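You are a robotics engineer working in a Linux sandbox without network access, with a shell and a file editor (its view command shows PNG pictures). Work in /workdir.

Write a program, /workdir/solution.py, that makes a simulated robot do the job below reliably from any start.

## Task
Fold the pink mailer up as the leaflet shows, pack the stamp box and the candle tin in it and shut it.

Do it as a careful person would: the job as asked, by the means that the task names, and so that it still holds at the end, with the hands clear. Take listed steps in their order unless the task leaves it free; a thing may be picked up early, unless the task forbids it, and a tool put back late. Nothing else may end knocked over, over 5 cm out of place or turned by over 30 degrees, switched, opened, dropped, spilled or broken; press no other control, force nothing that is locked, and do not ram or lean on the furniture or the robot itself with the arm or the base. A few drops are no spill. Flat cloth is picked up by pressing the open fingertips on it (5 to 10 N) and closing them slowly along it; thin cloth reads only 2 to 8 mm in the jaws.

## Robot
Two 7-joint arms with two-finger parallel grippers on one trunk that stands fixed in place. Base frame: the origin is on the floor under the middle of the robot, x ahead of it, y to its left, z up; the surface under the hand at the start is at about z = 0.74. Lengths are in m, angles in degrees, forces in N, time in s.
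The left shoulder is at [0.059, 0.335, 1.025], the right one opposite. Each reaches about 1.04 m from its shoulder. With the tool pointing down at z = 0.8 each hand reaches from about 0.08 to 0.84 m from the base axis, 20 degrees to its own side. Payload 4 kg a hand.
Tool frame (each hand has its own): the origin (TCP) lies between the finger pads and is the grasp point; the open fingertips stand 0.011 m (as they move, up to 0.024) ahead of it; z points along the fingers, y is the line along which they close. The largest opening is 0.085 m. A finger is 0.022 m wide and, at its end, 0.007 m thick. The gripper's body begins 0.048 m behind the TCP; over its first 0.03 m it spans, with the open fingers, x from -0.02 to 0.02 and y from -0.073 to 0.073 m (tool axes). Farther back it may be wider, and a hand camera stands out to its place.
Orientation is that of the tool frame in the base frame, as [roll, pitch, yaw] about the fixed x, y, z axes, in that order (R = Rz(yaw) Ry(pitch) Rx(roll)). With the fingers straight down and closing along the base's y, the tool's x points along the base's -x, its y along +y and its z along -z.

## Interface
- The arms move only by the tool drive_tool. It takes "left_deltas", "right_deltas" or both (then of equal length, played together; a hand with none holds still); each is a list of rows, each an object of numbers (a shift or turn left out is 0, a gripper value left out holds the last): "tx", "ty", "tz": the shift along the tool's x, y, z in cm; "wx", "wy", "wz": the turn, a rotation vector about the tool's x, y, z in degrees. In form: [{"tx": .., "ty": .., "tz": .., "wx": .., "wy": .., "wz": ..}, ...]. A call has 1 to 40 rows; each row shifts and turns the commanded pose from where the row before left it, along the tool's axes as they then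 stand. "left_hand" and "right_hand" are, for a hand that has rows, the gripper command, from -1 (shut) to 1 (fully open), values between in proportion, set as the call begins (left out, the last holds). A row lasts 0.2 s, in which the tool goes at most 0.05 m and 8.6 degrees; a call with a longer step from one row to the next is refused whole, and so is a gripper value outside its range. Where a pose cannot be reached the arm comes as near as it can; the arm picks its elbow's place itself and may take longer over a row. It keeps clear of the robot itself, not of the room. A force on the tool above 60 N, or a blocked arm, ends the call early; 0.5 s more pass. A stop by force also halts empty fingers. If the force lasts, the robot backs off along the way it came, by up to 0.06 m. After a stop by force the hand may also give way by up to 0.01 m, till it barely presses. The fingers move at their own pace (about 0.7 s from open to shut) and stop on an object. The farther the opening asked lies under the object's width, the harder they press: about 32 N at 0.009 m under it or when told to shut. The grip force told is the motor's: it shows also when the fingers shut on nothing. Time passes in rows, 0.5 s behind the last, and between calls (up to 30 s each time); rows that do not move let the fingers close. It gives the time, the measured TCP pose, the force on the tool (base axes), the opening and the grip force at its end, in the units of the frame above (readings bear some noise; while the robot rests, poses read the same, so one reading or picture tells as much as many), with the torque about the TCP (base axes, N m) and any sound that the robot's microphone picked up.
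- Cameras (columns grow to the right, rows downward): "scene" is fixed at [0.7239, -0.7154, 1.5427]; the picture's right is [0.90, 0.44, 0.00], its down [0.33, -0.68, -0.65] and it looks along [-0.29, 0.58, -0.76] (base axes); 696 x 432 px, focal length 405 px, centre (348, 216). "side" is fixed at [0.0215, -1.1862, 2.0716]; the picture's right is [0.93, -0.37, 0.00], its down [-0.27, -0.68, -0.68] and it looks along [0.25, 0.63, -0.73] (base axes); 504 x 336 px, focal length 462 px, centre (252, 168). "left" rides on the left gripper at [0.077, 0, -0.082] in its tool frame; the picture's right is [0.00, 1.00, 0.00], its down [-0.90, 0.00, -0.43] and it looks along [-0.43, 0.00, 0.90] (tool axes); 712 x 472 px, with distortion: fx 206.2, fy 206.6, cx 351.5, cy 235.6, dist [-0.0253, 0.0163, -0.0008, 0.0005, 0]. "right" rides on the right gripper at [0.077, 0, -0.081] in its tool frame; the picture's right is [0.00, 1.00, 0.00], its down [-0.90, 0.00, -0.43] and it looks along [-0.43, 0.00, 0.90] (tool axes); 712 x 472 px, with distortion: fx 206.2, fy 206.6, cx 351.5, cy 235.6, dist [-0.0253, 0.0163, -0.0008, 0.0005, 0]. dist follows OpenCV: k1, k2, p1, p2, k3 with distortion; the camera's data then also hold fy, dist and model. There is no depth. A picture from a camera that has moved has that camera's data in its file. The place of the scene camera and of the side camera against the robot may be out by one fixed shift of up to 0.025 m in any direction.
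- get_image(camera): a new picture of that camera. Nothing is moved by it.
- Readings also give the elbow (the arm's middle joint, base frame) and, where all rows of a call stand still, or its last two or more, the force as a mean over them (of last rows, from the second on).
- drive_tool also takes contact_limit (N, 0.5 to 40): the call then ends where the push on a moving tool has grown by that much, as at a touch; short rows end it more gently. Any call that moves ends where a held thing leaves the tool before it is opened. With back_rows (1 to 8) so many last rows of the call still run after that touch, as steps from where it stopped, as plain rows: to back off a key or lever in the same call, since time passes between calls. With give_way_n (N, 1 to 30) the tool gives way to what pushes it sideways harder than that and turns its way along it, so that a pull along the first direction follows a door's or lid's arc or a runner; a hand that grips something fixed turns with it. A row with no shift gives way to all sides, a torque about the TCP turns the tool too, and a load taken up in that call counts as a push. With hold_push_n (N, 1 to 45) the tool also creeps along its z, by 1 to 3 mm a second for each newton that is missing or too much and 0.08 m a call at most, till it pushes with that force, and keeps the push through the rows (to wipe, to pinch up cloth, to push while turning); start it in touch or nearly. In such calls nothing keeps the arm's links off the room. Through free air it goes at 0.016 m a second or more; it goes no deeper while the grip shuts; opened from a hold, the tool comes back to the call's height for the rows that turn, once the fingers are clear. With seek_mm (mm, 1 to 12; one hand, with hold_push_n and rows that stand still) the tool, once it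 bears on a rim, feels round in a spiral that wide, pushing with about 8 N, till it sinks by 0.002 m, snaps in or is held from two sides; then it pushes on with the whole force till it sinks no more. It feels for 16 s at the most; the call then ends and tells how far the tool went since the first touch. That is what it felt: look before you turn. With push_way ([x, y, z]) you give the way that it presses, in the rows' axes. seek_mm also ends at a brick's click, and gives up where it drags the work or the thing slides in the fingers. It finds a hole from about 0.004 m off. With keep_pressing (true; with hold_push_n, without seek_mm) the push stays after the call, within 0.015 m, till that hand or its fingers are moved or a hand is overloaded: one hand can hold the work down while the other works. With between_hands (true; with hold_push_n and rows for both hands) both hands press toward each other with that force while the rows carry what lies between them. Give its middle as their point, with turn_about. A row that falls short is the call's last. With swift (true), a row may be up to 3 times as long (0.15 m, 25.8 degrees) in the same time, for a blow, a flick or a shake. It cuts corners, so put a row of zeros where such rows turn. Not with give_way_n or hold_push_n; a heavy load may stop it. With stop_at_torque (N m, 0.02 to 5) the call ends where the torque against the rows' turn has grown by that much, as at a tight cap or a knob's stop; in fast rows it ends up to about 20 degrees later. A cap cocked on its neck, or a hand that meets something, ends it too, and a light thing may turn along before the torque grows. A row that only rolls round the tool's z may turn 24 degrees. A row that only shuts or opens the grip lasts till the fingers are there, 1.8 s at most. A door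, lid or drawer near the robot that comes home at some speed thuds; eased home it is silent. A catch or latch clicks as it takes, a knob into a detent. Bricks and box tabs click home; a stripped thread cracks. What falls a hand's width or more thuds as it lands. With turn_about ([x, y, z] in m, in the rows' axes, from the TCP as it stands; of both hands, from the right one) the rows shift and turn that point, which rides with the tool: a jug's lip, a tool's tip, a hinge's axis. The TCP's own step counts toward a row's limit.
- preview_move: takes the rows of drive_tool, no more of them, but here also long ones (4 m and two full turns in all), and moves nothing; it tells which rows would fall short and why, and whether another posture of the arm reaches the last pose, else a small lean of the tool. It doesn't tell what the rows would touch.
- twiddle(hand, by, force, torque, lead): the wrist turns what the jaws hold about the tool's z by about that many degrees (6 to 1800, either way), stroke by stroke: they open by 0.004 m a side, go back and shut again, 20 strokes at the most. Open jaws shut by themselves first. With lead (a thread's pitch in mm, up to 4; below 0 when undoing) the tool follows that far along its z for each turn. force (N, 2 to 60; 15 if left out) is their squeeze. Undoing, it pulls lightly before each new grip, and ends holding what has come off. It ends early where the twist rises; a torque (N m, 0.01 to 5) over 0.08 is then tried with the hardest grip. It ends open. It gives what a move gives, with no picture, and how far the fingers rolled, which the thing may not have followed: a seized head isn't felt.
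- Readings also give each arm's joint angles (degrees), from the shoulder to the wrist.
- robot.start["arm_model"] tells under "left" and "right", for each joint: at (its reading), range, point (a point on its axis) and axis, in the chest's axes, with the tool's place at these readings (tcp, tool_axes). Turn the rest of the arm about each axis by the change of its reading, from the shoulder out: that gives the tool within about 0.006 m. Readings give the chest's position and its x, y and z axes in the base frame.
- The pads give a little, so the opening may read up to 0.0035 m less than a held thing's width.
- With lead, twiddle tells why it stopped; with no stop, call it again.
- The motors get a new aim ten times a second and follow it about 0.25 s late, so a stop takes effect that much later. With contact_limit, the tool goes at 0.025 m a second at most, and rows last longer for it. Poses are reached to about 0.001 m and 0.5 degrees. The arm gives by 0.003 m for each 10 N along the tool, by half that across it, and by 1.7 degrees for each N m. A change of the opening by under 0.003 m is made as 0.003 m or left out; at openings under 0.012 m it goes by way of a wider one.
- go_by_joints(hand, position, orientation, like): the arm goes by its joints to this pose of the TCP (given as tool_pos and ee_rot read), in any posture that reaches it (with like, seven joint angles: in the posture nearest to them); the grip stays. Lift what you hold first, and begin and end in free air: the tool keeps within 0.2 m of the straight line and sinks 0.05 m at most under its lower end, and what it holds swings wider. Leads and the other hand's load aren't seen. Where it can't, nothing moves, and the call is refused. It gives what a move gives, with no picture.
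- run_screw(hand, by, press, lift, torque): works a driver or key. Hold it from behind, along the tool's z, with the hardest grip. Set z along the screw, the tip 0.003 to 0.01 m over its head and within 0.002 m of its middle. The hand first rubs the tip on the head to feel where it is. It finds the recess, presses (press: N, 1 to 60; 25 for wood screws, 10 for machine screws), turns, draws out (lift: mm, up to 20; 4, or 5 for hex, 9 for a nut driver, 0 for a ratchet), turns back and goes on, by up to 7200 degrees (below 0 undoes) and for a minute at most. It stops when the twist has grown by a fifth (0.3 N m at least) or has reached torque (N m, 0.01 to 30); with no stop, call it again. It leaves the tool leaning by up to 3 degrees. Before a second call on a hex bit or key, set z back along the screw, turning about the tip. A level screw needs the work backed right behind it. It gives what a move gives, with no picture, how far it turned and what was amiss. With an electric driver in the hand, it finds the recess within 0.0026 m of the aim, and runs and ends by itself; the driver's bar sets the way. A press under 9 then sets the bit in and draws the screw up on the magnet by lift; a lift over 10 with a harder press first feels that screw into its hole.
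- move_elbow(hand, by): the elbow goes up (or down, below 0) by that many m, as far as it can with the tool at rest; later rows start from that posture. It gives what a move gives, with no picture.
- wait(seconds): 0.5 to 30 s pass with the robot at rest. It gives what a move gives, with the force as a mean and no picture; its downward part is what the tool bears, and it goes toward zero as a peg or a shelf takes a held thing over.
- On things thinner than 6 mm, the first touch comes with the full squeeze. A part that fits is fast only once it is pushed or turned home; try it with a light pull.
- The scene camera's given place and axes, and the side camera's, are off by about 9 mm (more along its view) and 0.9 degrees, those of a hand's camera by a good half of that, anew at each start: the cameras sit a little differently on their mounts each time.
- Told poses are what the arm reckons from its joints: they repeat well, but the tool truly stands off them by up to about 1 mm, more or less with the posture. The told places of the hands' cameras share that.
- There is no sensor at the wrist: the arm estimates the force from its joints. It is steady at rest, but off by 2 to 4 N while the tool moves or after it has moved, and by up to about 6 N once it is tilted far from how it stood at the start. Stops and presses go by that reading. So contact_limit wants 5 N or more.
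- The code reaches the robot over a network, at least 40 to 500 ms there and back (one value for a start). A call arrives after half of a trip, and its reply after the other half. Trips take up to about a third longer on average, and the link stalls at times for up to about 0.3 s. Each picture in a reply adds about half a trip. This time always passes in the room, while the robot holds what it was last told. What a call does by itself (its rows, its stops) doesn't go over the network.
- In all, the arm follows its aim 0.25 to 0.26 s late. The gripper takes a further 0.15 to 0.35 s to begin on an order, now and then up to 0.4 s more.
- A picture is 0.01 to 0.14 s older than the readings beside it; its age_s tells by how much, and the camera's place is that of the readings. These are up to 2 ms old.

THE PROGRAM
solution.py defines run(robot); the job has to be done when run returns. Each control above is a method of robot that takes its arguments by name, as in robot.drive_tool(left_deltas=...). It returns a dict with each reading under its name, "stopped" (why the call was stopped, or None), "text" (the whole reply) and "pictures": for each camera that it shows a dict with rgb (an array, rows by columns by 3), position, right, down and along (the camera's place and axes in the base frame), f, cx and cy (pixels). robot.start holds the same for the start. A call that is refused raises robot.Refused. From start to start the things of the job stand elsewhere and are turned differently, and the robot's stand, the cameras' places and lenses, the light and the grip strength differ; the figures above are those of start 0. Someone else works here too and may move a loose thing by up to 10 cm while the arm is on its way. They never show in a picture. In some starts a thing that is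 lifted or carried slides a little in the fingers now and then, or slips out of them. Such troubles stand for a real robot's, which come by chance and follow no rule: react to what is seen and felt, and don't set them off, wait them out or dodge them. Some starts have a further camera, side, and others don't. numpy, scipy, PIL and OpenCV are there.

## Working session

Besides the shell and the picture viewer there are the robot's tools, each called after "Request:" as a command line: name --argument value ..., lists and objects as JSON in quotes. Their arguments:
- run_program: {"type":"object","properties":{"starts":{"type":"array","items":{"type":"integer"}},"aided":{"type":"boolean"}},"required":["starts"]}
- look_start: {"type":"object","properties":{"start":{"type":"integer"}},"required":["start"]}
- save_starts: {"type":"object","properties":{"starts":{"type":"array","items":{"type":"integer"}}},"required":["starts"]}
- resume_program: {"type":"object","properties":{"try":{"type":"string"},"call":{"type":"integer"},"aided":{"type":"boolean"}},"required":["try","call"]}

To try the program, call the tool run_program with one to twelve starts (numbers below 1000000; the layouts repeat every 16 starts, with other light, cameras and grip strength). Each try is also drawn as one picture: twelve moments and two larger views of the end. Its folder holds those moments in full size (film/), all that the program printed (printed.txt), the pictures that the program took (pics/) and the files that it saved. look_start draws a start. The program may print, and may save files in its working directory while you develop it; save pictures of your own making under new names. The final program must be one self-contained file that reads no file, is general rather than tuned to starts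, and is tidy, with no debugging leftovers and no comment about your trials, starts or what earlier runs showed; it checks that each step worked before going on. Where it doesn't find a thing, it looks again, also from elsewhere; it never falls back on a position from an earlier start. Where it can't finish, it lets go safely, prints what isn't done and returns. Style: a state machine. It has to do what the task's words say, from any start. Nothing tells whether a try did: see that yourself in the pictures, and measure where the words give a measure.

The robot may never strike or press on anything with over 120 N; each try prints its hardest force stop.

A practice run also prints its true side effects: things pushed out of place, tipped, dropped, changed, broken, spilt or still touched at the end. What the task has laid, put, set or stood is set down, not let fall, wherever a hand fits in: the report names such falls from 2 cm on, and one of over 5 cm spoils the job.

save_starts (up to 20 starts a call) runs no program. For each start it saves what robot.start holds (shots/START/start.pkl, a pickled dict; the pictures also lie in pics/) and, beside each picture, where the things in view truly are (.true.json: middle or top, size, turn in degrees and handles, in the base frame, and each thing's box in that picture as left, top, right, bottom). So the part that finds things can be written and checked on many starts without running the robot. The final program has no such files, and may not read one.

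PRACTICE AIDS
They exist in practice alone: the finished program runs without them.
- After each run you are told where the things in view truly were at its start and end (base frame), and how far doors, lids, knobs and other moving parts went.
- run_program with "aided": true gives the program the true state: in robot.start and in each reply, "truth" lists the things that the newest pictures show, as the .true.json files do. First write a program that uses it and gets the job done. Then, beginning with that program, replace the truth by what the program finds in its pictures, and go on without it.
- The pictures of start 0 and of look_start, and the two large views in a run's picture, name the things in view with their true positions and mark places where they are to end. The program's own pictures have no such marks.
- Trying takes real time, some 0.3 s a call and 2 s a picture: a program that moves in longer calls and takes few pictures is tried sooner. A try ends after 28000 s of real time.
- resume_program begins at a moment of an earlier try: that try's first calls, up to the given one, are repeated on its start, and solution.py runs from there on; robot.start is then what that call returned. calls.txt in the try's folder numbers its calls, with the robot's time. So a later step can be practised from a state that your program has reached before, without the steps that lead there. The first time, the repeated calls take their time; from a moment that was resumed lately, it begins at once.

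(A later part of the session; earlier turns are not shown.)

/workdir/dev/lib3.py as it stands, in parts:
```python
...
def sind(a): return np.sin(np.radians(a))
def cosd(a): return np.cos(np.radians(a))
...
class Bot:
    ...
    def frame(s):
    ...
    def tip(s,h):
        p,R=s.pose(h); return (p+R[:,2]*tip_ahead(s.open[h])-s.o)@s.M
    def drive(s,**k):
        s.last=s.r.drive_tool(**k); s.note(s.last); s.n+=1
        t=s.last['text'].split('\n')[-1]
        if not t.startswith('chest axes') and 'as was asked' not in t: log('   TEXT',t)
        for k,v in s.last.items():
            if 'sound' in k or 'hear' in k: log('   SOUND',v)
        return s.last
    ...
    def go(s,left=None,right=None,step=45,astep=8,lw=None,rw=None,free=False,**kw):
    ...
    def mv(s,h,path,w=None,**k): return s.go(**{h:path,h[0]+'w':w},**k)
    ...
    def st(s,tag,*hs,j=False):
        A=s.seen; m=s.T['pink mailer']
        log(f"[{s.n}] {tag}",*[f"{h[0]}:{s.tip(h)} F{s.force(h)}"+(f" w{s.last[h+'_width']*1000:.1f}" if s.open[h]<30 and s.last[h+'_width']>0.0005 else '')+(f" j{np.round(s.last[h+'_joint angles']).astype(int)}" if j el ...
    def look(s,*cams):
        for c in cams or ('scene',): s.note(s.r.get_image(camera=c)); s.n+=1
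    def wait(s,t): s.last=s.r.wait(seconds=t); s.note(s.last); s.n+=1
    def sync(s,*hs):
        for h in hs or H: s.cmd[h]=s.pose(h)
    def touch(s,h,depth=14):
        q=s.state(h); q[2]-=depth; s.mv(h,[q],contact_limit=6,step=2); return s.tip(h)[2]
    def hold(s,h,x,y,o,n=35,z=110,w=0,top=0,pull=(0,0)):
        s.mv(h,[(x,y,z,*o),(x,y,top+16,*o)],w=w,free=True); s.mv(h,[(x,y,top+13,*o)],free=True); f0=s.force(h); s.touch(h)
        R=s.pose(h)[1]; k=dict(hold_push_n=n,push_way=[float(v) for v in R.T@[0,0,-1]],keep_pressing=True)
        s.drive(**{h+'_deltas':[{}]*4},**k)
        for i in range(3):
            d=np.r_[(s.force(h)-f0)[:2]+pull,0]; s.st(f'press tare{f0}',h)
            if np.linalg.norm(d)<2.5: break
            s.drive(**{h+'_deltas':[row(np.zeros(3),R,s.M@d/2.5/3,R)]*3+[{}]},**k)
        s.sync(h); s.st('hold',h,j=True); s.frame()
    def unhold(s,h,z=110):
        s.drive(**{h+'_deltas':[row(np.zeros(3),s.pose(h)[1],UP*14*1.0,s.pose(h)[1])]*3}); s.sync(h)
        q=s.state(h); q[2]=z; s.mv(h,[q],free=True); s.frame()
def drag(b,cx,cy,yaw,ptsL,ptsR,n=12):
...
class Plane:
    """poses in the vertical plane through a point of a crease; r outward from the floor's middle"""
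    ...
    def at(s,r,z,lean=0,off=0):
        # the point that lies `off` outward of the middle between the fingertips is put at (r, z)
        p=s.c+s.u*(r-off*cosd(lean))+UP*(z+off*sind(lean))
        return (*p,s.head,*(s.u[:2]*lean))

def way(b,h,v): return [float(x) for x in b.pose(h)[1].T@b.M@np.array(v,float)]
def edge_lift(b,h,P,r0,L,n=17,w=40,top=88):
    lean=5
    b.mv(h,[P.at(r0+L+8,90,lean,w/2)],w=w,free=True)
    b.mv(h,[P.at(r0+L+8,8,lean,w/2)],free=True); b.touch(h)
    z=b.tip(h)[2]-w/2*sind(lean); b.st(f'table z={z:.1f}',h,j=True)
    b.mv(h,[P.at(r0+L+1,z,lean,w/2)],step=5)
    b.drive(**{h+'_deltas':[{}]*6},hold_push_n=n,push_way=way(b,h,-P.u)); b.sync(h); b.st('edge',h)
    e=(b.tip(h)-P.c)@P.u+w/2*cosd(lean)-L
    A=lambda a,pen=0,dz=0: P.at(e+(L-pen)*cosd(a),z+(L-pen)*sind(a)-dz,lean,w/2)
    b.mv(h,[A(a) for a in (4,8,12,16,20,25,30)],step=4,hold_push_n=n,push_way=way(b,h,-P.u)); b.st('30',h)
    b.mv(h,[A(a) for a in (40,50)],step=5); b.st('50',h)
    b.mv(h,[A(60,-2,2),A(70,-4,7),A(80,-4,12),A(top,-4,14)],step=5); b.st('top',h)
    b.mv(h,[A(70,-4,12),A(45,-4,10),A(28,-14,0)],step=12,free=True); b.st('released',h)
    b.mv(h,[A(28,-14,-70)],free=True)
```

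```bash
cd /workdir; dev/l
```

```text
/workdir/runs/018_start7
[3] ready l:[-198.5    0.5  149. ] F[ 1.1  0.9 -0.5] j[  16   22  -10  107    5   52 -120] r:[200.6 -60.8 149.2] F[-0.9 -0.1  3.2] j[  17   13    0  120    0   48 -106] |  | at [ 0. -0.] -89.0 
[7] press tare[0.1 0.4 1.4] l:[-20.2  30.    7.1] F[-6.3 -6.5 39.1] |  | at [ 0. -0.] -89.0 
[8] press tare[0.1 0.4 1.4] l:[-20.1  29.9   7.3] F[-1.   0.4 38.4] |  | at [ 0. -0.] -89.0 
[9] press tare[0.1 0.4 1.4] l:[-20.2  30.1   7.2] F[ 0.7  4.4 39.2] |  | at [ 0. -0.] -89.0 
[10] hold l:[-20.2  30.1   7.2] F[ 0.5  5.5 40.6] j[  3  53 -29 101 -20  28 -91] |  | at [ 0. -0.] -89.0 
[13] --- n=17 w=40 lean=5 table z=-0.5 r:[  25.8 -103.4    1.2] F[-0.5 -0.7  2.1] |  | at [ 0. -0.] -89.0 
[15] edge r:[ 25.5 -90.6   1.3] F[  0.6 -14.    3.8] l:[-20.4  30.5   7.2] F[ 0.5  6.  39.7] |  | at [0. 1.] -88.0 
[16] 3 r:[ 25.6 -90.4   2.2] F[ -1.5 -13.9  -0.9] |  | at [0. 1.] -88.0 
[17] 6 r:[ 26.2 -90.3   5.8] F[  0.1 -12.6  -0.5] | F=4 | at [0. 2.] -88.0 
[18] 9 r:[ 26.2 -90.    9. ] F[  0.6 -12.3   0.5] | F=7 | at [0. 2.] -88.0 
[19] 12 r:[ 26.  -89.5  12.3] F[ -0.4 -12.7   0.4] | F=10 | at [0. 2.] -88.0 
[20] 15 r:[ 26.4 -88.5  15.3] F[  0.  -13.3   0.3] | F=12 | at [0. 2.] -88.0 
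[21] 18 r:[ 25.9 -87.6  18.4] F[  1.2 -13.8   1.1] | F=16 | at [0. 2.] -88.0 
   drift right 8.8 1.6
[26] --- n=17 w=40 lean=0 table z=2.6 r:[  24.3 -101.     2.6] F[0.6 0.2 3. ] |  | at [-0.  0.] -88.0 
[28] edge r:[ 25.5 -74.6   2.8] F[-0.7 -1.9  3.7] l:[-20.3  29.1   7.2] F[ 0.2  6.3 38. ] |  | at [-0.  0.] -88.0 
[29] 3 r:[ 25.6 -74.7   4.9] F[-0.1 -0.8  1.3] |  | at [-0.  0.] -88.0 
[30] 6 r:[ 24.5 -73.6   9.1] F[ 0.3 -1.4  1.2] |  | at [-0.  0.] -88.0 
[31] 9 r:[ 24.9 -74.3  11.9] F[-1.1 -2.1  0.7] |  | at [-0.  0.] -88.0 
[32] 12 r:[ 24.6 -72.8  15.2] F[-0.1 -0.6 -0.6] |  | at [-0.  0.] -88.0 
[33] 15 r:[ 25.3 -72.4  18.3] F[-0.8 -0.6 -0.3] |  | at [-0.  0.] -88.0 
[34] 18 r:[ 25.3 -71.4  21.8] F[ 0.1 -0.1  0.1] |  | at [-0.  0.] -88.0 
[39] --- n=17 w=40 lean=-5 table z=6.6 r:[  25.2 -101.8    4.8] F[ 0.1 -1.2  1. ] |  | at [-0.  0.] -88.0 
[41] edge r:[ 25.  -75.8   4.7] F[-0.9  0.6  2.8] l:[-20.3  29.    7.2] F[ 0.1  6.3 38.2] |  | at [-0. -1.] -88.0 
[42] 3 r:[ 25.4 -75.6   7.3] F[-1.3  0.7  1. ] |  | at [-0. -1.] -88.0 
[43] 6 r:[ 24.8 -74.6  11.2] F[-1.2  0.6  0.4] |  | at [-0. -1.] -88.0 
[44] 9 r:[ 24.9 -75.   14.1] F[-1.8 -0.1  1.1] |  | at [-0. -1.] -88.0 
[45] 12 r:[ 24.9 -74.   17.2] F[-1.  -0.5  1.2] |  | at [-0. -1.] -88.0 
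[46] 15 r:[ 24.7 -72.9  20.9] F[-0.8 -1.3  0.8] |  | at [-0. -1.] -88.0 
[47] 18 r:[ 24.9 -72.3  24.4] F[ 0.6 -0.1  0.8] |  | at [-0. -1.] -88.0 
[52] --- n=17 w=40 lean=12 table z=0.6 r:[  24.6 -102.7    4.7] F[-0.2 -0.2  2.4] |  | at [-0. -0.] -88.0 
[54] edge r:[ 26.5 -90.3   4.8] F[  0.6 -13.5   5.8] l:[-20.3  29.8   7.2] F[-0.3  6.4 39.4] |  | at [0. 2.] -88.0 
[55] 3 r:[ 26.6 -90.4   6. ] F[  1.9 -11.8   2.6] |  | at [0. 2.] -88.0 
[56] 6 r:[ 26.7 -90.1   9.1] F[ -0.2 -12.    2.8] | F=4 | at [0. 2.] -88.0 
[57] 9 r:[ 26.9 -89.8  12.1] F[ -0.2 -11.    1.6] | F=7 | at [0. 2.] -88.0 
[58] 12 r:[ 26.6 -89.2  15.8] F[  1.4 -12.4   1.7] | F=10 | at [0. 2.] -88.0 
[59] 15 r:[ 26.6 -88.7  18.4] F[  0.2 -12.5   1.9] | F=12 | at [0. 2.] -88.0 
[60] 18 r:[ 26.7 -87.7  21.8] F[  1.2 -11.9   2.1] | F=16 | at [0. 2.] -88.0 
   drift right 7.9 1.1
```

```bash
cd /workdir; sed -i 's|s.M@d/2.5/3|s.M@d/1.9/3|; s|; s.st(f.press tare{f0}.,h)||; s|def edge_lift(b,h,P,r0,L,n=17,w=40,top=88):|def edge_lift(b,h,P,r0,L,n=18,w=40,top=84):|; s|    lean=5$|    lean=8|; s|b.mv(h,\[P.at(r0+L+1,z,lean,w/2)\],step=5)|b.mv(h,[P.at(r0+L-2,z,lean,w/2)],step=5)|' dev/lib3.py
cat dev/lib3.py > solution.py; cat >> solution.py <<'E'
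def run(robot):
    b=Bot(robot); b.look('scene','left','right'); b.frame(); b.st('ready',*H,j=True)
    b.hold('left',-20,30,(180,-30,10),n=40,pull=(0,-8))
    P=Plane((0,-1),(25,0),0)
    edge_lift(b,'right',P,51.5,63); b.look('right','scene'); b.st('front','left')
    b.unhold('left')
    b.hold('left',-25,135,(180,-25,-15),n=40,pull=(0,8))
    P=Plane((0,1),(20,0),0)
    edge_lift(b,'right',P,214.2,56); b.look('right','scene'); b.st('flap','left')
    b.unhold('left')
    b.hold('left',-180,0,(180,-20,0),n=30,w=66)
    P=Plane((0,-1),(25,0),0)
    b.mv('right',[P.at(115,100,0,0)],w=0,free=True)
    A=lambda a,r=52: P.at(51.5+r*cosd(a)+1.3*sind(a),1.3+r*sind(a)-1.3*cosd(a),0,-6.5)
    b.mv('right',[P.at(115,34,0,0)],free=True)
    b.mv('right',[A(a) for a in (70,90,110,120,130)],step=10); b.st('over','right',j=True)
    for a in (135,140,145,150,155): b.mv('right',[A(a)],step=10); b.st(a,'right')
    b.wait(8); b.look('right'); b.st('held','right')
    b.mv('right',[A(a) for a in (130,110,90,70)],step=12); b.mv('right',[P.at(90,110,0,0)],free=True); b.look('scene','right'); b.st('front done')
E
```

```text
(no output)
```

Request:
resume_program --try "runs/016_start7" --call 8 --aided true

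```text
start 7: the program ran to its end; ended at 80 s after 39 calls; force stops 0; side effects: order box lid is still touched; picture: runs/019_start7/film.png
truly, at the start (base frame, m): pink mailer middle [0.481, 0.04, 0.741], turned -74.0 degrees; stamp box middle [0.653, -0.24, 0.751], turned 98.0 degrees; pink mailer inside top [0.485, 0.042, 0.743], turned -74.0 degrees; candle tin middle [0.374, 0.282, 0.753], turned 38.0 degrees; pink mailer left inner wall middle [0.426, 0.226, 0.741], turned to -0.0 degrees (shut 90.0, open 0.0); pink mailer left wall top middle [0.436, 0.194, 0.741], turned to -0.0 degrees (shut 90.0, open 0.0); pink mailer left back ear middle [0.527, 0.171, 0.741], turned to 0.0 degrees (shut 90.0, open 0.0); pink mailer left outer wall middle [0.446, 0.16, 0.741], turned to -0.0 degrees (shut 90.0, open 0.0); pink mailer left lid wing middle [0.609, 0.187, 0.741], turned to 0.0 degrees (shut 90.0, open 0.0); pink mailer left front ear middle [0.371, 0.126, 0.741], turned to -0.0 degrees (shut 90.0, open 0.0); pink mailer back wall middle [0.56, 0.064, 0.741], turned to -0.0 degrees (shut 90.0, open 0.0); pink mailer lid middle [0.639, 0.087, 0.741], turned to -0.0 degrees (shut 90.0, open 0.0); pink mailer tuck flap middle [0.713, 0.109, 0.741], turned to -0.0 degrees (shut 90.0, open 0.0); pink mailer front wall middle [0.401, 0.017, 0.741], turned to 0.0 degrees (shut 90.0, open 0.0)
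truly, at the end (base frame, m): pink mailer middle [0.421, -0.028, 0.742], turned -88.0 degrees; stamp box middle [0.653, -0.24, 0.751], turned 98.0 degrees; pink mailer inside top [0.425, -0.028, 0.743], turned -88.0 degrees; candle tin middle [0.374, 0.282, 0.753], turned 38.0 degrees; pink mailer lid middle [0.585, -0.022, 0.741], turned to 0.0 degrees (shut 90.0, open 0.0); pink mailer back wall middle [0.504, -0.025, 0.741], turned to -0.0 degrees (shut 90.0, open 0.0); pink mailer left lid wing middle [0.581, 0.083, 0.742], turned to 0.4 degrees (shut 90.0, open 0.0); pink mailer tuck flap middle [0.654, -0.019, 0.762], turned to 46.8 degrees (shut 90.0, open 0.0); pink mailer left back ear middle [0.498, 0.087, 0.742], turned to 0.2 degrees (shut 90.0, open 0.0); pink mailer right lid wing middle [0.589, -0.127, 0.742], turned to 0.1 degrees (shut 90.0, open 0.0); pink mailer right back ear middle [0.507, -0.138, 0.742], turned to 0.0 degrees (shut 90.0, open 0.0); pink mailer left outer wall middle [0.416, 0.096, 0.742], turned to 0.0 degrees (shut 90.0, open 0.0); pink mailer left wall top middle [0.414, 0.131, 0.742], turned to -0.0 degrees (shut 90.0, open 0.0); leaflet middle [0.875, 0.01, 0.873], turned -83.0 degrees; pink mailer left inner wall middle [0.413, 0.165, 0.742], turned to 0.1 degrees (shut 90.0, open 0.0); pink mailer right outer wall middle [0.426, -0.153, 0.742], turned to 0.0 degrees (shut 90.0, open 0.0)
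truly, parts that move: pink mailer left inner wall turns from 90 (shut) to 0 (open) degrees: -0 at the start, -0 to 0.1 on the way, 0.1 at the end; pink mailer left wall top turns from 90 (shut) to 0 (open) degrees: -0 at the start, -0.1 to -0 on the way, -0 at the end; pink mailer left back ear turns from 90 (shut) to 0 (open) degrees: 0 at the start, 0 to 0.2 on the way, 0.2 at the end; pink mailer left outer wall turns from 90 (shut) to 0 (open) degrees: -0 at the start, -0 to 0.1 on the way, 0 at the end; pink mailer left lid wing turns from 90 (shut) to 0 (open) degrees: 0 at the start, 0 to 0.4 on the way, 0.4 at the end; pink mailer left front ear turns from 90 (shut) to 0 (open) degrees: -0 at the start, -0 to -0 on the way, 0 at the end; pink mailer back wall turns from 90 (shut) to 0 (open) degrees: -0 at the start, -0 to -0 on the way, -0 at the end; pink mailer lid turns from 90 (shut) to 0 (open) degrees: -0 at the start, -0 to 0.1 on the way, 0 at the end
```

```bash
cd /workdir; dev/l
```

```text
/workdir/runs/019_start7
[3] ready l:[-198.5    0.5  149. ] F[ 1.1  0.9 -0.5] j[  16   22  -10  107    5   52 -120] r:[200.6 -60.8 149.2] F[-0.9 -0.1  3.2] j[  17   13    0  120    0   48 -106] |  | at [ 0. -0.] -89.0 
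[9] hold l:[-20.2  30.    7.2] F[ 0.9  6.3 38.9] j[  3  53 -29 101 -20  28 -91] |  | at [ 0. -0.] -89.0 
[12] table z=-0.4 r:[  25.2 -103.3    2.4] F[ 0.2 -0.3  1.9] j[  55   35    5  125   13   15 -152] |  | at [ 0. -0.] -89.0 
[14] edge r:[ 25.5 -91.4   2.4] F[ -1.6 -16.8   4.6] |  | at [ 0. -0.] -89.0 
[15] 30 r:[ 28.  -78.9  32.8] F[  3.7 -15.8   4.6] | F=28 | at [0. 4.] -87.0 
[16] 50 r:[ 21.3 -58.5  52.3] F[ 0.1 -0.1  2.1] | F=13 | at [0. 4.] -87.0 
[17] top r:[ 22.  -25.6  57.5] F[-1.9 -1.7  0.6] | F=13 | at [0. 4.] -87.0 
   drift right 10.7 1.8
[18] released r:[ 21.9 -85.5  39.8] F[-0.4  0.1  1.9] | F=13 | at [0. 4.] -87.0 
[21] front l:[-20.8  31.4   7.3] F[ 0.1  7.  39.7] | F=13 | at [0. 4.] -87.0 
[29] hold l:[-24.6 135.6   6.5] F[-1.6 -9.8 39.2] j[  12   48  -21  107  -17    0 -101] | F=13 | at [0. 1.] -87.0 
   drift right 5.0 0.7
   drift right 5.2 0.7
[32] table z=0.6 r:[ 20.  257.9   3.4] F[ 1.1 -0.1  2.6] j[  24   80    3   15   -6   92 -111] |  | at [0. 0.] -87.0 
[34] edge r:[ 21.7 247.3   5.8] F[-1.6 16.1  0.4] | T=3 | at [-1. -1.] -88.0 
[35] 30 r:[ 21.8 237.1  35. ] F[ 2.5 12.4  4.7] | T=34 | at [-2. -1.] -88.0 
[36] 50 r:[ 21.9 227.   46.6] F[ 4.9 10.2  6.9] | F=13 T=50 | at [-2. -1.] -88.0 
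[37] top r:[ 17.2 188.9  43.5] F[-0.9  2.9  1.1] | F=13 T=97 | at [-2. -1.] -88.0 
   drift right 10.9 1.9
[38] released r:[ 16.6 244.   30.1] F[-0.4  1.   1.7] | T=47 | at [-2. -1.] -88.0 
SHORT right 27.7 0.8 [11.7, 48.6, -20.9, 107.3, -16.8, -0.3, -101.3] [24.0, 79.9, 3.3, 1.3, -6.7, 107.0, -111.4]
```

```bash
cd /workdir
python3 - <<'E'
s=open('dev/lib3.py').read()
s=s[:s.index('def edge_lift')]+'''def edge_lift(b,h,P,r0,L,n=16,top=84):
    lean=-2; off=-11
    b.mv(h,[P.at(r0+L+7,80,lean,off)],w=0,free=True)
    b.mv(h,[P.at(r0+L+7,7,lean,off)],free=True); b.touch(h)
    z=b.tip(h)[2]; b.st(f'table z={z:.1f}',h,j=True)
    b.mv(h,[P.at(r0+L-2,z-1,lean,off)],step=5)
    b.drive(**{h+'_deltas':[{}]*4},hold_push_n=n,push_way=way(b,h,-P.u)); b.sync(h); b.st('edge',h)
    e=(b.tip(h)-P.c)@P.u+off-L
    A=lambda a,pen=0,dz=0: P.at(e+(L-pen)*cosd(a),z+(L-pen)*sind(a)-dz,lean,off)
    b.mv(h,[A(a) for a in (4,8,12,16,20,25)],step=5,hold_push_n=n,push_way=way(b,h,-P.u)); b.st('25',h)
    b.mv(h,[A(35,-1),A(45,-3,1),A(55,-5,4)],step=8); b.st('55',h)
    b.mv(h,[A(70,-6,15),A(top,-6,21)],step=8); b.st('top',h)
    b.mv(h,[A(60,-6,15),A(35,-20,0)],step=15,free=True); b.st('released',h)
    b.mv(h,[A(35,-20,-50)],free=True)
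'''
open('dev/lib3.py','w').write(s)
E
cat dev/lib3.py > solution.py; cat >> solution.py <<'E'
def run(robot):
    b=Bot(robot); b.look('scene','left','right'); b.frame(); b.st('ready',*H,j=True)
    b.go(left=[(-190,0,100,90,0,0)],right=[(190,0,100,90,0,0)],free=True)
    drag(b,395,-30,-90,(-190,0),(190,0))
    b.go(left=[(-200,0,150,180,0,0)],right=[(100,-140,150,270,0,0)],free=True); b.look('scene','left','right'); b.frame()
    b.hold('left',-20,30,(180,-30,10),n=40,pull=(0,-7))
    P=Plane((0,-1),(-22,0),270)
    edge_lift(b,'right',P,51.5,63); b.look('right','scene'); b.st('front','left')
    b.unhold('left')
    b.mv('right',[(150,-100,150,270,0,0),(150,200,150,90,0,0)],free=True)
    b.hold('left',0,135,(180,-25,-15),n=40,pull=(0,7))
    P=Plane((0,1),(10,0),90)
    edge_lift(b,'right',P,214.2,56); b.look('right','scene'); b.st('flap','left')
    b.unhold('left')
    b.hold('left',-180,0,(180,-20,0),n=30,w=66)
    P=Plane((0,-1),(25,0),0)
    b.mv('right',[(25,250,120,90,0,0),P.at(115,120,0,0)],w=0,free=True)
    A=lambda a,r=52: P.at(51.5+r*cosd(a)+1.3*sind(a),1.3+r*sind(a)-1.3*cosd(a),0,-6.5)
    b.mv('right',[P.at(115,34,0,0)],free=True)
    b.mv('right',[A(a) for a in (70,90,110,120,130)],step=10); b.st('over','right',j=True)
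    for a in (135,140,145,150,155): b.mv('right',[A(a)],step=10); b.st(a,'right')
    b.wait(8); b.look('right'); b.st('held','right')
    b.mv('right',[A(a) for a in (130,110,90,70)],step=12); b.mv('right',[P.at(90,110,0,0)],free=True); b.look('scene','right'); b.st('front done')
E
```

```text
(no output)
```

Request:
resume_program --try "runs/016_start7" --call 8 --aided true

```text
start 7: the program ran to its end; ended at 125 s after 72 calls; force stops 0; side effects: order box left inner is still touched; picture: runs/020_start7/film.png
truly, at the start (base frame, m): pink mailer middle [0.481, 0.04, 0.741], turned -74.0 degrees; stamp box middle [0.653, -0.24, 0.751], turned 98.0 degrees; pink mailer inside top [0.485, 0.042, 0.743], turned -74.0 degrees; candle tin middle [0.374, 0.282, 0.753], turned 38.0 degrees; pink mailer left inner wall middle [0.426, 0.226, 0.741], turned to -0.0 degrees (shut 90.0, open 0.0); pink mailer left wall top middle [0.436, 0.194, 0.741], turned to -0.0 degrees (shut 90.0, open 0.0); pink mailer left back ear middle [0.527, 0.171, 0.741], turned to 0.0 degrees (shut 90.0, open 0.0); pink mailer left outer wall middle [0.446, 0.16, 0.741], turned to -0.0 degrees (shut 90.0, open 0.0); pink mailer left lid wing middle [0.609, 0.187, 0.741], turned to 0.0 degrees (shut 90.0, open 0.0); pink mailer left front ear middle [0.371, 0.126, 0.741], turned to -0.0 degrees (shut 90.0, open 0.0); pink mailer back wall middle [0.56, 0.064, 0.741], turned to -0.0 degrees (shut 90.0, open 0.0); pink mailer lid middle [0.639, 0.087, 0.741], turned to -0.0 degrees (shut 90.0, open 0.0); pink mailer tuck flap middle [0.713, 0.109, 0.741], turned to -0.0 degrees (shut 90.0, open 0.0); pink mailer front wall middle [0.401, 0.017, 0.741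], turned to 0.0 degrees (shut 90.0, open 0.0)
truly, at the end (base frame, m): pink mailer middle [0.392, -0.025, 0.742], turned -89.0 degrees; stamp box middle [0.653, -0.24, 0.751], turned 98.0 degrees; pink mailer inside top [0.396, -0.025, 0.743], turned -89.0 degrees; candle tin middle [0.374, 0.282, 0.753], turned 38.0 degrees; pink mailer left inner wall middle [0.388, 0.168, 0.741], turned to 0.2 degrees (shut 90.0, open 0.0); pink mailer left wall top middle [0.389, 0.134, 0.741], turned to -0.2 degrees (shut 90.0, open 0.0); pink mailer left outer wall middle [0.39, 0.1, 0.741], turned to -0.0 degrees (shut 90.0, open 0.0); pink mailer left front ear middle [0.333, 0.085, 0.771], turned to -12.0 degrees (shut 90.0, open 0.0); pink mailer left back ear middle [0.471, 0.089, 0.742], turned to 0.1 degrees (shut 90.0, open 0.0); pink mailer front wall middle [0.339, -0.026, 0.773], turned to 87.8 degrees (shut 90.0, open 0.0); pink mailer right front ear middle [0.337, -0.139, 0.771], turned to -12.0 degrees (shut 90.0, open 0.0); pink mailer left lid wing middle [0.554, 0.083, 0.742], turned to 0.2 degrees (shut 90.0, open 0.0); pink mailer right outer wall middle [0.395, -0.15, 0.742], turned to 0.0 degrees (shut 90.0, open 0.0); pink mailer back wall middle [0.475, -0.024, 0.742], turned to -0.0 degrees (shut 90.0, open 0.0); pink mailer right wall top middle [0.395, -0.185, 0.742], turned to -0.0 degrees (shut 90.0, open 0.0); pink mailer right inner wall middle [0.396, -0.219, 0.742], turned to 0.0 degrees (shut 90.0, open 0.0)
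truly, parts that move: pink mailer left inner wall turns from 90 (shut) to 0 (open) degrees: -0 at the start, -0 to 0.2 on the way, 0.2 at the end; pink mailer left wall top turns from 90 (shut) to 0 (open) degrees: -0 at the start, -0.2 to -0 on the way, -0.2 at the end; pink mailer left back ear turns from 90 (shut) to 0 (open) degrees: 0 at the start, 0 to 0.1 on the way, 0.1 at the end; pink mailer left outer wall turns from 90 (shut) to 0 (open) degrees: -0 at the start, -0 to -0 on the way, -0 at the end; pink mailer left lid wing turns from 90 (shut) to 0 (open) degrees: 0 at the start, 0 to 0.2 on the way, 0.2 at the end; pink mailer left front ear turns from 90 (shut) to 0 (open) degrees: -0 at the start, -27.6 to -0 on the way, -12 at the end; pink mailer back wall turns from 90 (shut) to 0 (open) degrees: -0 at the start, -0 to -0 on the way, -0 at the end; pink mailer lid turns from 90 (shut) to 0 (open) degrees: -0 at the start, -0 to -0 on the way, 0 at the end
```

```bash
cd /workdir; dev/l
```

```text
/workdir/runs/020_start7
[3] ready l:[-198.5    0.5  149. ] F[ 1.1  0.9 -0.5] j[  16   22  -10  107    5   52 -120] r:[200.6 -60.8 149.2] F[-0.9 -0.1  3.2] j[  17   13    0  120    0   48 -106] |  | at [ 0. -0.] -89.0 
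[7] dragged l:[-189.9  -25.5    2.1] F[-0.6  4.2  9.9] r:[187.7 -32.5   2.6] F[-0.5  5.2 10.7] |  | at [ -1. -25.] -90.0 
   drift left 6.5 0.7
   drift right 8.2 0.6
[18] hold l:[-20.6  30.1   7.2] F[ 0.2  4.8 38.3] j[  3  52 -29 105 -22  25 -89] |  | at [0. 0.] -90.0 
[21] table z=-6.0 r:[ -22.4 -132.1   -6. ] F[-0.5  1.5  1.5] j[ 23  51 -50 116  58  42  70] |  | at [-0.  0.] -90.0 
[23] edge r:[ -22.4 -125.3   -6.5] F[  0.1 -16.3   4.4] |  | at [-0.  0.] -90.0 
[24] 25 r:[ -22.5 -119.3   20.4] F[  0.8 -14.8   1.2] | F=26 | at [-0.  0.] -90.0 
[25] 55 r:[-22.6 -97.2  46.4] F[-1.7 -5.3  1.9] | F=58 | at [-0.  0.] -90.0 
[26] top r:[-20.7 -63.5  43.1] F[-0.6 -3.5  3.4] | F=91 | at [-0.  0.] -90.0 
   drift right 6.9 0.9
[27] released r:[ -20.7 -123.2   42.1] F[-0.5 -1.2  0.6] | F=44 | at [-0.  0.] -90.0 
[30] front l:[-20.6  30.    7.2] F[ 0.1  4.7 38.6] | F=44 | at [-0.  0.] -90.0 
[38] hold l:[  0.8 135.3   6.5] F[-1.1 -9.5 38.6] j[  16   48  -20  109  -18   -2 -101] | F=43 | at [-0.  0.] -90.0 
[41] table z=0.2 r:[  9.9 288.2   0.2] F[-0.4 -1.   3. ] j[ 21  68 -15  45  16  67 -32] | F=43 | at [-0. -0.] -90.0 
[43] edge r:[ 10.3 281.8   3.1] F[-2.  15.5  2.5] | F=43 T=3 | at [-0. -0.] -90.0 
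[44] 25 r:[ 10.5 276.1  25.1] F[-1.4 11.9  1.8] | F=43 T=26 | at [-0. -0.] -90.0 
[45] 55 r:[ 10.3 259.4  46.6] F[-0.6  8.4  4.2] | F=43 T=54 | at [-0. -0.] -90.0 
[46] top r:[  9.4 226.1  38.8] F[0.3 1.9 0.5] | F=43 T=91 | at [-0. -0.] -90.0 
   drift right 9.2 1.6
[47] released r:[  9.  279.7  39.4] F[0.7 1.1 2. ] | F=43 T=44 | at [-0. -0.] -90.0 
[50] flap l:[  1.  134.8   6.5] F[-1.4 -9.5 38.6] | F=43 T=44 | at [-0. -0.] -90.0 
[58] hold l:[-179.5    0.4    3.4] F[ 2.4 -1.  29.9] j[ -6  41 -24 128 -25  10 -78] | F=43 T=44 | at [ 0. -0.] -89.0 
[61] over r:[ 24.8 -25.7  43.4] F[-0.8 -1.5  2. ] j[  44   34    3  111   -3   35 -128] | F=127 | at [-1.  2.] -89.0 
[62] 135 r:[ 25.2 -22.   40.4] F[-0.  -1.2  2.5] | F=132 | at [-1.  2.] -89.0 
[63] 140 r:[ 25.3 -18.8  38. ] F[ 0.8 -1.8  4.9] | F=135 | at [-1.  2.] -89.0 
[64] 145 r:[ 25.2 -17.   35.8] F[ 0.7 -3.2  6.8] | F=138 lfe=-3 rfe=-3 | at [-1.  2.] -89.0 
[65] 150 r:[ 25.2 -15.1  33.5] F[ 1.8 -3.3 12.4] | F=141 lfe=-7 rfe=-7 | at [-1.  2.] -89.0 
[66] 155 r:[ 25.2 -13.1  31.3] F[ 2.  -5.8 16.2] | F=144 lfe=-13 rfe=-13 | at [-1.  2.] -89.0 
[68] held r:[ 25.1 -11.4  28.8] F[ 0.9 -2.1  9.9] | F=148 lfe=-28 rfe=-28 | at [-1.  2.] -89.0 
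[72] front done | F=88 lfe=-12 rfe=-12 | at [-1.  2.] -89.0 
```

```bash
cd /workdir; tail -1 runs/020_start7/calls.txt
cat dev/lib3.py > solution.py; cat >> solution.py <<'E'
def run(robot):
    b=Bot(robot); b.look('scene','left','right'); b.frame(); b.st('ready',*H,j=True)
    P=Plane((0,1),(-20,0),0); r0=214.2; L=56; w=40; h='right'
    A=lambda a,pen,dz: P.at(r0+(L-pen)*cosd(a),L*sind(a)-dz,0,w/2)
    b.mv(h,[A(44,-8,-80),A(44,-8,14)],w=w,free=True)
    b.mv(h,[A(44,2,14),A(60,1,16),A(80,0,22)],step=8); b.st('hooked',h)
    b.mv('right',[P.at(214.2,34,0,0)],step=10); b.mv('right',[P.at(214.2,34,0,0)]*5,w=0); b.st('pinched','right',j=True)
    def C(a):
        ln=-max(0,a-100)
        return P.at(51.5+162*cosd(a)+33*sind(ln),1.3+162*sind(a)+33*cosd(ln),ln)
    for aa in ((10,20,35),(50,65),(80,95),(110,),(125,),(135,)):
        b.mv('right',[C(a) for a in aa],step=12); b.st(aa[-1],'right')
    b.wait(3); b.look('scene','right'); b.st('held','right',j=True)
    b.mv('right',[C(a) for a in (120,105,90,75)],step=15); b.st('back','right')
    b.mv('right',[C(75)]*4,w=30); q=np.array(C(75)); q[2]+=60; b.mv('right',[q],free=True); b.look('scene','right'); b.st('released')
    P=Plane((0,1),(-20,0),90)
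    def A(a,r=52,out=0):
        ln=np.clip(130-a,0,40)
        return P.at(51.5+r*cosd(a)+(1.3+out)*sind(a),1.3+r*sind(a)-(1.3+out)*cosd(a),ln,-11)
    b.mv('right',[(-20,200,260,90,0,10),(-20,200,140,90,0,40),A(70,52,30)],w=0,free=True); b.st('behind','right',j=True)
    for a in (70,85,100,115,130,140,148,155): b.mv('right',[A(a)],step=10); b.st(a,'right')
    b.wait(8); b.look('scene','right'); b.st('held','right')
    b.mv('right',[A(a) for a in (140,120,100,85)]+[A(80,52,30)],step=12); b.mv('right',[(-20,200,140,90,0,40),(-20,200,260,90,0,0)],free=True); b.look('scene','right'); b.st('back done')
E
```

```text
80 124.6 s get_image
```

Request:
resume_program --try "runs/020_start7" --call 80 --aided true

```text
start 7: the program ran to its end; ended at 159 s after 22 calls; force stops 0; side effects: order box left inner is still touched; picture: runs/021_start7/film.png
truly, at the start (base frame, m): pink mailer middle [0.481, 0.04, 0.741], turned -74.0 degrees; stamp box middle [0.653, -0.24, 0.751], turned 98.0 degrees; pink mailer inside top [0.485, 0.042, 0.743], turned -74.0 degrees; candle tin middle [0.374, 0.282, 0.753], turned 38.0 degrees; pink mailer left inner wall middle [0.426, 0.226, 0.741], turned to -0.0 degrees (shut 90.0, open 0.0); pink mailer left wall top middle [0.436, 0.194, 0.741], turned to -0.0 degrees (shut 90.0, open 0.0); pink mailer left back ear middle [0.527, 0.171, 0.741], turned to 0.0 degrees (shut 90.0, open 0.0); pink mailer left outer wall middle [0.446, 0.16, 0.741], turned to -0.0 degrees (shut 90.0, open 0.0); pink mailer left lid wing middle [0.609, 0.187, 0.741], turned to 0.0 degrees (shut 90.0, open 0.0); pink mailer left front ear middle [0.371, 0.126, 0.741], turned to -0.0 degrees (shut 90.0, open 0.0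); pink mailer back wall middle [0.56, 0.064, 0.741], turned to -0.0 degrees (shut 90.0, open 0.0); pink mailer lid middle [0.639, 0.087, 0.741], turned to -0.0 degrees (shut 90.0, open 0.0); pink mailer tuck flap middle [0.713, 0.109, 0.741], turned to -0.0 degrees (shut 90.0, open 0.0); pink mailer front wall middle [0.401, 0.017, 0.741], turned to 0.0 degrees (shut 90.0, open 0.0)
truly, at the end (base frame, m): pink mailer middle [0.391, -0.025, 0.742], turned -89.0 degrees; stamp box middle [0.653, -0.24, 0.751], turned 98.0 degrees; pink mailer inside top [0.395, -0.025, 0.743], turned -89.0 degrees; candle tin middle [0.374, 0.282, 0.753], turned 38.0 degrees; pink mailer left inner wall middle [0.388, 0.168, 0.741], turned to 0.3 degrees (shut 90.0, open 0.0); pink mailer left wall top middle [0.389, 0.134, 0.741], turned to -0.3 degrees (shut 90.0, open 0.0); pink mailer left outer wall middle [0.389, 0.1, 0.742], turned to -0.0 degrees (shut 90.0, open 0.0); pink mailer left front ear middle [0.332, 0.086, 0.771], turned to -12.0 degrees (shut 90.0, open 0.0); pink mailer left back ear middle [0.451, 0.088, 0.77], turned to -0.0 degrees (shut 90.0, open 0.0); pink mailer tuck flap middle [0.494, -0.024, 0.924], turned to 13.7 degrees (shut 90.0, open 0.0); pink mailer left lid wing middle [0.476, 0.081, 0.849], turned to 0.2 degrees (shut 90.0, open 0.0); pink mailer front wall middle [0.338, -0.026, 0.773], turned to 87.8 degrees (shut 90.0, open 0.0); pink mailer back wall middle [0.453, -0.024, 0.772], turned to 71.3 degrees (shut 90.0, open 0.0); pink mailer lid middle [0.478, -0.024, 0.849], turned to 1.3 degrees (shut 90.0, open 0.0); pink mailer right lid wing middle [0.479, -0.129, 0.849], turned to 0.1 degrees (shut 90.0, open 0.0); pink mailer right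 front ear middle [0.336, -0.138, 0.771], turned to -12.0 degrees (shut 90.0, open 0.0)
truly, parts that move: pink mailer left inner wall turns from 90 (shut) to 0 (open) degrees: -0 at the start, -0 to 0.7 on the way, 0.3 at the end; pink mailer left wall top turns from 90 (shut) to 0 (open) degrees: -0 at the start, -0.3 to 0.5 on the way, -0.3 at the end; pink mailer left back ear turns from 90 (shut) to 0 (open) degrees: 0 at the start, 0 to 0.1 on the way, -0 at the end; pink mailer left outer wall turns from 90 (shut) to 0 (open) degrees: -0 at the start, -0.9 to 0.3 on the way, -0 at the end; pink mailer left lid wing turns from 90 (shut) to 0 (open) degrees: 0 at the start, 0 to 0.2 on the way, 0.2 at the end; pink mailer left front ear turns from 90 (shut) to 0 (open) degrees: -0 at the start, -27.6 to -0 on the way, -12 at the end; pink mailer back wall turns from 90 (shut) to 0 (open) degrees: -0 at the start, -0 to 130.8 on the way, 71.3 at the end; pink mailer lid turns from 90 (shut) to 0 (open) degrees: -0 at the start, -0 to 12.4 on the way, 1.3 at the end
```

```bash
cd /workdir; dev/l
```

```text
/workdir/runs/021_start7
[3] ready l:[-179.9   -0.1    5.1] F[ 2.5 -0.8 29.9] j[ -6  41 -24 128 -25   9 -78] r:[ 25.7 -91.7 110.7] F[ 0.4 -0.4  2.1] j[  51   22    3  116   -2   42 -136] | F=88 lfe=-12 rfe=-12 | at [-0. -0.] -89.0 
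[5] hooked r:[-19.4 204.   33.1] F[0.4 3.1 2.1] | F=88 T=81 lfe=-12 | at [-0. -0.] -89.0 
[7] pinched r:[-19.3 214.6  34.5] F[-1.   1.7  3. ] w2.9 j[  33   58    5   58   -5   64 -117] | F=88 T=89 lfe=-12 | at [-0. -0.] -89.0 
[8] 35 r:[-19.1 183.8 126.8] F[-0.1  1.7  0.4] w2.9 | F=88 B=27 Lid=12 T=51 lfe=-12 | at [-0. -1.] -89.0 
[9] 65 r:[-20.  120.6 181.4] F[-0.1  1.7  0.1] w2.9 | F=88 B=59 Lid=9 T=23 lfe=-12 | at [-0. -1.] -89.0 
[10] 95 r:[-19.8  37.7 195.9] F[0.5 0.9 0.7] w3.2 | F=88 B=90 Lid=7 T=-6 lfe=-12 | at [-0. -1.] -89.0 
[11] 110 r:[-20.1  -9.  186.6] F[1.8 0.2 2.8] w3.2 | F=88 B=105 Lid=6 T=-11 lfe=-12 rfe=-12 | at [-0. -1.] -89.0 
[12] 125 r:[-20.2 -55.  164.6] F[1.7 1.4 3.4] w2.9 | F=88 B=120 Lid=7 T=-12 lfe=-12 rfe=-12 | at [-0. -1.] -89.0 
[13] 135 r:[-20.7 -81.9 144.3] F[-2.   1.1  6.2] w2.9 | F=88 B=130 Lid=6 T=-11 lfe=-12 rfe=-12 | at [-0. -1.] -89.0 
[16] held r:[-20.6 -82.3 143.9] F[-1.7  0.7  5.8] w2.9 j[ 122   30   59  127   18   24 -175] | F=88 B=131 Lid=6 T=-12 lfe=-12 rfe=-12 | at [-0. -1.] -89.0 
[17] back r:[-19.9  93.7 191.3] F[-0.1 -0.7  1.4] w3.2 | F=88 B=73 Lid=2 T=14 lfe=-12 | at [-0. -1.] -89.0 
[21] released | F=88 B=71 T=14 lfe=-12 | at [-0. -1.] -89.0 
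SHORT right 244.0 30.8 [-6.2, 41.0, -23.7, 128.2, -24.8, 9.4, -78.1] [29.0, 62.2, -5.6, 8.2, 0.1, 117.8, -34.9]
```

```bash
cd /workdir; cat dev/lib3.py > solution.py; cat >> solution.py <<'E'
def run(robot):
    b=Bot(robot); b.look('scene','left','right'); b.frame(); b.st('ready',*H,j=True)
    P=Plane((0,1),(-20,0),0); r0=214.2; L=56; w=40; h='right'
    A=lambda a,pen,dz: P.at(r0+(L-pen)*cosd(a),L*sind(a)-dz,0,w/2)
    b.mv(h,[A(44,-8,-60),A(44,-8,14)],w=w,free=True)
    b.mv(h,[A(44,2,14),A(60,1,16),A(80,0,22)],step=8); b.st('hooked',h)
    b.mv('right',[P.at(214.2,30,0,0)],step=10); b.mv('right',[P.at(214.2,30,0,0)]*5,w=0); b.st('pinched','right',j=True)
    def C(a):
        ln=-max(0,a-110)/3
        return P.at(51.5+162*cosd(a)+29*sind(ln),1.3+162*sind(a)+29*cosd(ln),ln)
    for aa in ((10,20,35,50,65,80,95),(110,125),(135,),(142,),(148,),(153,),(158,)):
        b.mv('right',[C(a) for a in aa],step=12); b.st(aa[-1],'right')
    b.wait(8); b.look('scene','right'); b.st('held','right',j=True)
    b.mv('right',[C(a) for a in (150,135,120,105,86)],step=15); b.st('back','right')
    b.mv('right',[C(86)]*4,w=30); q=np.array(C(86)); q[2]+=60; b.mv('right',[q],free=True); b.look('scene','right'); b.st('released')
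    P=Plane((0,-1),(-30,0),270)
    b.mv('right',[(60,-100,260,90,0,0),(60,-100,200,270,0,0),P.at(108,100,0,-11)],w=0,free=True)
    A=lambda a,r=52: P.at(51.5+r*cosd(a)+1.3*sind(a),1.3+r*sind(a)-1.3*cosd(a),0,-11)
    b.mv('right',[P.at(106,32,0,-11)],free=True)
    b.mv('right',[A(a) for a in (70,90,110,120,130,140,150,157)],step=10); b.st('over','right',j=True)
    b.wait(8); b.look('right'); b.st('held','right')
    b.mv('right',[A(a) for a in (130,110,90,70)],step=12); b.mv('right',[P.at(90,110,0,0)],free=True); b.look('scene','right'); b.st('front done')
E
```

```text
(no output)
```

Request:
resume_program --try "runs/020_start7" --call 66 --aided true

```text
start 7: the program ran to its end; ended at 164 s after 31 calls; force stops 0; side effects: order box left inner is still touched; picture: runs/022_start7/film.png
truly, at the start (base frame, m): pink mailer middle [0.481, 0.04, 0.741], turned -74.0 degrees; stamp box middle [0.653, -0.24, 0.751], turned 98.0 degrees; pink mailer inside top [0.485, 0.042, 0.743], turned -74.0 degrees; candle tin middle [0.374, 0.282, 0.753], turned 38.0 degrees; pink mailer left inner wall middle [0.426, 0.226, 0.741], turned to -0.0 degrees (shut 90.0, open 0.0); pink mailer left wall top middle [0.436, 0.194, 0.741], turned to -0.0 degrees (shut 90.0, open 0.0); pink mailer left back ear middle [0.527, 0.171, 0.741], turned to 0.0 degrees (shut 90.0, open 0.0); pink mailer left outer wall middle [0.446, 0.16, 0.741], turned to -0.0 degrees (shut 90.0, open 0.0); pink mailer left lid wing middle [0.609, 0.187, 0.741], turned to 0.0 degrees (shut 90.0, open 0.0); pink mailer left front ear middle [0.371, 0.126, 0.741], turned to -0.0 degrees (shut 90.0, open 0.0); pink mailer back wall middle [0.56, 0.064, 0.741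], turned to -0.0 degrees (shut 90.0, open 0.0); pink mailer lid middle [0.639, 0.087, 0.741], turned to -0.0 degrees (shut 90.0, open 0.0); pink mailer tuck flap middle [0.713, 0.109, 0.741], turned to -0.0 degrees (shut 90.0, open 0.0); pink mailer front wall middle [0.401, 0.017, 0.741], turned to 0.0 degrees (shut 90.0, open 0.0)
truly, at the end (base frame, m): pink mailer middle [0.394, -0.025, 0.742], turned -88.0 degrees; stamp box middle [0.653, -0.24, 0.751], turned 98.0 degrees; pink mailer inside top [0.398, -0.025, 0.743], turned -88.0 degrees; candle tin middle [0.374, 0.282, 0.753], turned 38.0 degrees; pink mailer left inner wall middle [0.389, 0.169, 0.741], turned to 0.2 degrees (shut 90.0, open 0.0); pink mailer left wall top middle [0.389, 0.135, 0.741], turned to -0.2 degrees (shut 90.0, open 0.0); pink mailer left outer wall middle [0.39, 0.1, 0.741], turned to -0.0 degrees (shut 90.0, open 0.0); pink mailer left back ear middle [0.449, 0.089, 0.771], turned to -1.1 degrees (shut 90.0, open 0.0); pink mailer left front ear middle [0.332, 0.085, 0.771], turned to -15.8 degrees (shut 90.0, open 0.0); pink mailer front wall middle [0.341, -0.027, 0.773], turned to 88.6 degrees (shut 90.0, open 0.0); pink mailer left lid wing middle [0.456, 0.082, 0.853], turned to 0.2 degrees (shut 90.0, open 0.0); pink mailer lid middle [0.458, -0.023, 0.853], turned to 10.9 degrees (shut 90.0, open 0.0); pink mailer tuck flap middle [0.464, -0.023, 0.93], turned to -10.1 degrees (shut 90.0, open 0.0); pink mailer right front ear middle [0.338, -0.138, 0.771], turned to -15.8 degrees (shut 90.0, open 0.0); pink mailer back wall middle [0.452, -0.024, 0.773], turned to 78.4 degrees (shut 90.0, open 0.0); pink mailer right lid wing middle [0.461, -0.128, 0.853], turned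 to 0.1 degrees (shut 90.0, open 0.0)
truly, parts that move: pink mailer left inner wall turns from 90 (shut) to 0 (open) degrees: -0 at the start, -0 to 0.4 on the way, 0.2 at the end; pink mailer left wall top turns from 90 (shut) to 0 (open) degrees: -0 at the start, -0.3 to -0 on the way, -0.2 at the end; pink mailer left back ear turns from 90 (shut) to 0 (open) degrees: 0 at the start, -13.3 to 0.1 on the way, -1.1 at the end; pink mailer left outer wall turns from 90 (shut) to 0 (open) degrees: -0 at the start, -0.3 to -0 on the way, -0 at the end; pink mailer left lid wing turns from 90 (shut) to 0 (open) degrees: 0 at the start, 0 to 0.2 on the way, 0.2 at the end; pink mailer left front ear turns from 90 (shut) to 0 (open) degrees: -0 at the start, -34.9 to -0 on the way, -15.8 at the end; pink mailer back wall turns from 90 (shut) to 0 (open) degrees: -0 at the start, -0 to 142.5 on the way, 78.4 at the end; pink mailer lid turns from 90 (shut) to 0 (open) degrees: -0 at the start, -0 to 24.9 on the way, 10.9 at the end
```

```bash
cd /workdir; dev/l
```

```text
/workdir/runs/022_start7
[3] ready l:[-180.2    0.5    5.1] F[ 2.4 -1.  29.9] j[ -6  41 -24 128 -25  10 -78] r:[ 14.6 289.5  93. ] F[ 0.3 -0.1  1.4] j[ 21  62 -15  39  14  78 -30] | F=43 T=44 | at [ 0. -0.] -89.0 
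[5] hooked r:[-20.3 204.8  33.2] F[1.2 3.  2.1] | F=43 T=80 | at [ 0. -0.] -89.0 
[7] pinched r:[-20.2 214.4  31.2] F[1.1 1.8 3.6] w3.2 j[  31   58    1   60   -2   63 -119] | F=43 T=90 | at [ 0. -0.] -89.0 
[8] 95 r:[-20.2  36.9 193.1] F[-0.9  1.   3.9] w3.2 | F=43 B=90 Lid=8 T=-7 | at [ 0. -0.] -89.0 
[9] 125 r:[-20.8 -43.6 164.8] F[-1.7  0.1  3.2] w2.9 | F=43 B=120 Lid=7 T=-32 | at [ 0. -0.] -89.0 
[10] 135 r:[-21.2 -66.9 146.6] F[-1.4 -0.2  3.9] w2.9 | F=43 B=131 Lid=6 T=-38 | at [ 0. -0.] -89.0 
[11] 142 r:[-21.  -81.6 131.8] F[-2. -1.  5.] w3.2 | F=43 B=136 Lid=9 T=-43 | at [ 0. -0.] -89.0 
[12] 148 r:[-21.  -91.2 118. ] F[-3.   1.4  5.7] w2.9 | F=43 B=138 Lid=14 T=-49 lbe=-4 | at [ 0. -0.] -89.0 
[13] 153 r:[-21.  -98.4 105.4] F[-1.2  0.5  5.2] w3.2 | F=43 B=140 Lid=20 T=-54 lbe=-7 | at [ 0. -0.] -89.0 
[14] 158 r:[ -21.  -104.6   91.6] F[-2.4  3.6  5. ] w3.2 | F=43 B=142 Lid=25 T=-59 lbe=-10 | at [ 0. -0.] -89.0 
[17] held r:[ -21.1 -105.    91.1] F[-2.7  2.9  4.5] w3.2 j[  80   24   17  122   17   28 -170] | F=43 B=142 Lid=24 T=-59 lbe=-13 | at [ 0. -0.] -89.0 
[18] back r:[-20.1  62.5 192.9] F[-0.8 -0.1  4.2] w3.2 | F=43 B=78 Lid=12 | at [ 0. -0.] -89.0 
[22] released | F=43 B=78 Lid=11 T=-10 | at [ 0. -0.] -89.0 
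[25] over r:[-29.8 -19.2  33.3] F[  5.6 -12.1  25.2] j[ 34  41 -20 103  20  40 117] | F=142 B=78 Lid=11 T=-10 lfe=-7 rfe=-7 | at [-1.  4.] -88.0 
[27] held r:[-30.2 -15.3  27.7] F[ 2.7 -3.8 12.8] | F=150 B=78 Lid=11 lfe=-35 rfe=-35 | at [-1.  4.] -88.0 
[31] front done | F=89 B=78 Lid=11 T=-10 lfe=-16 rfe=-16 | at [-1.  4.] -88.0 
```

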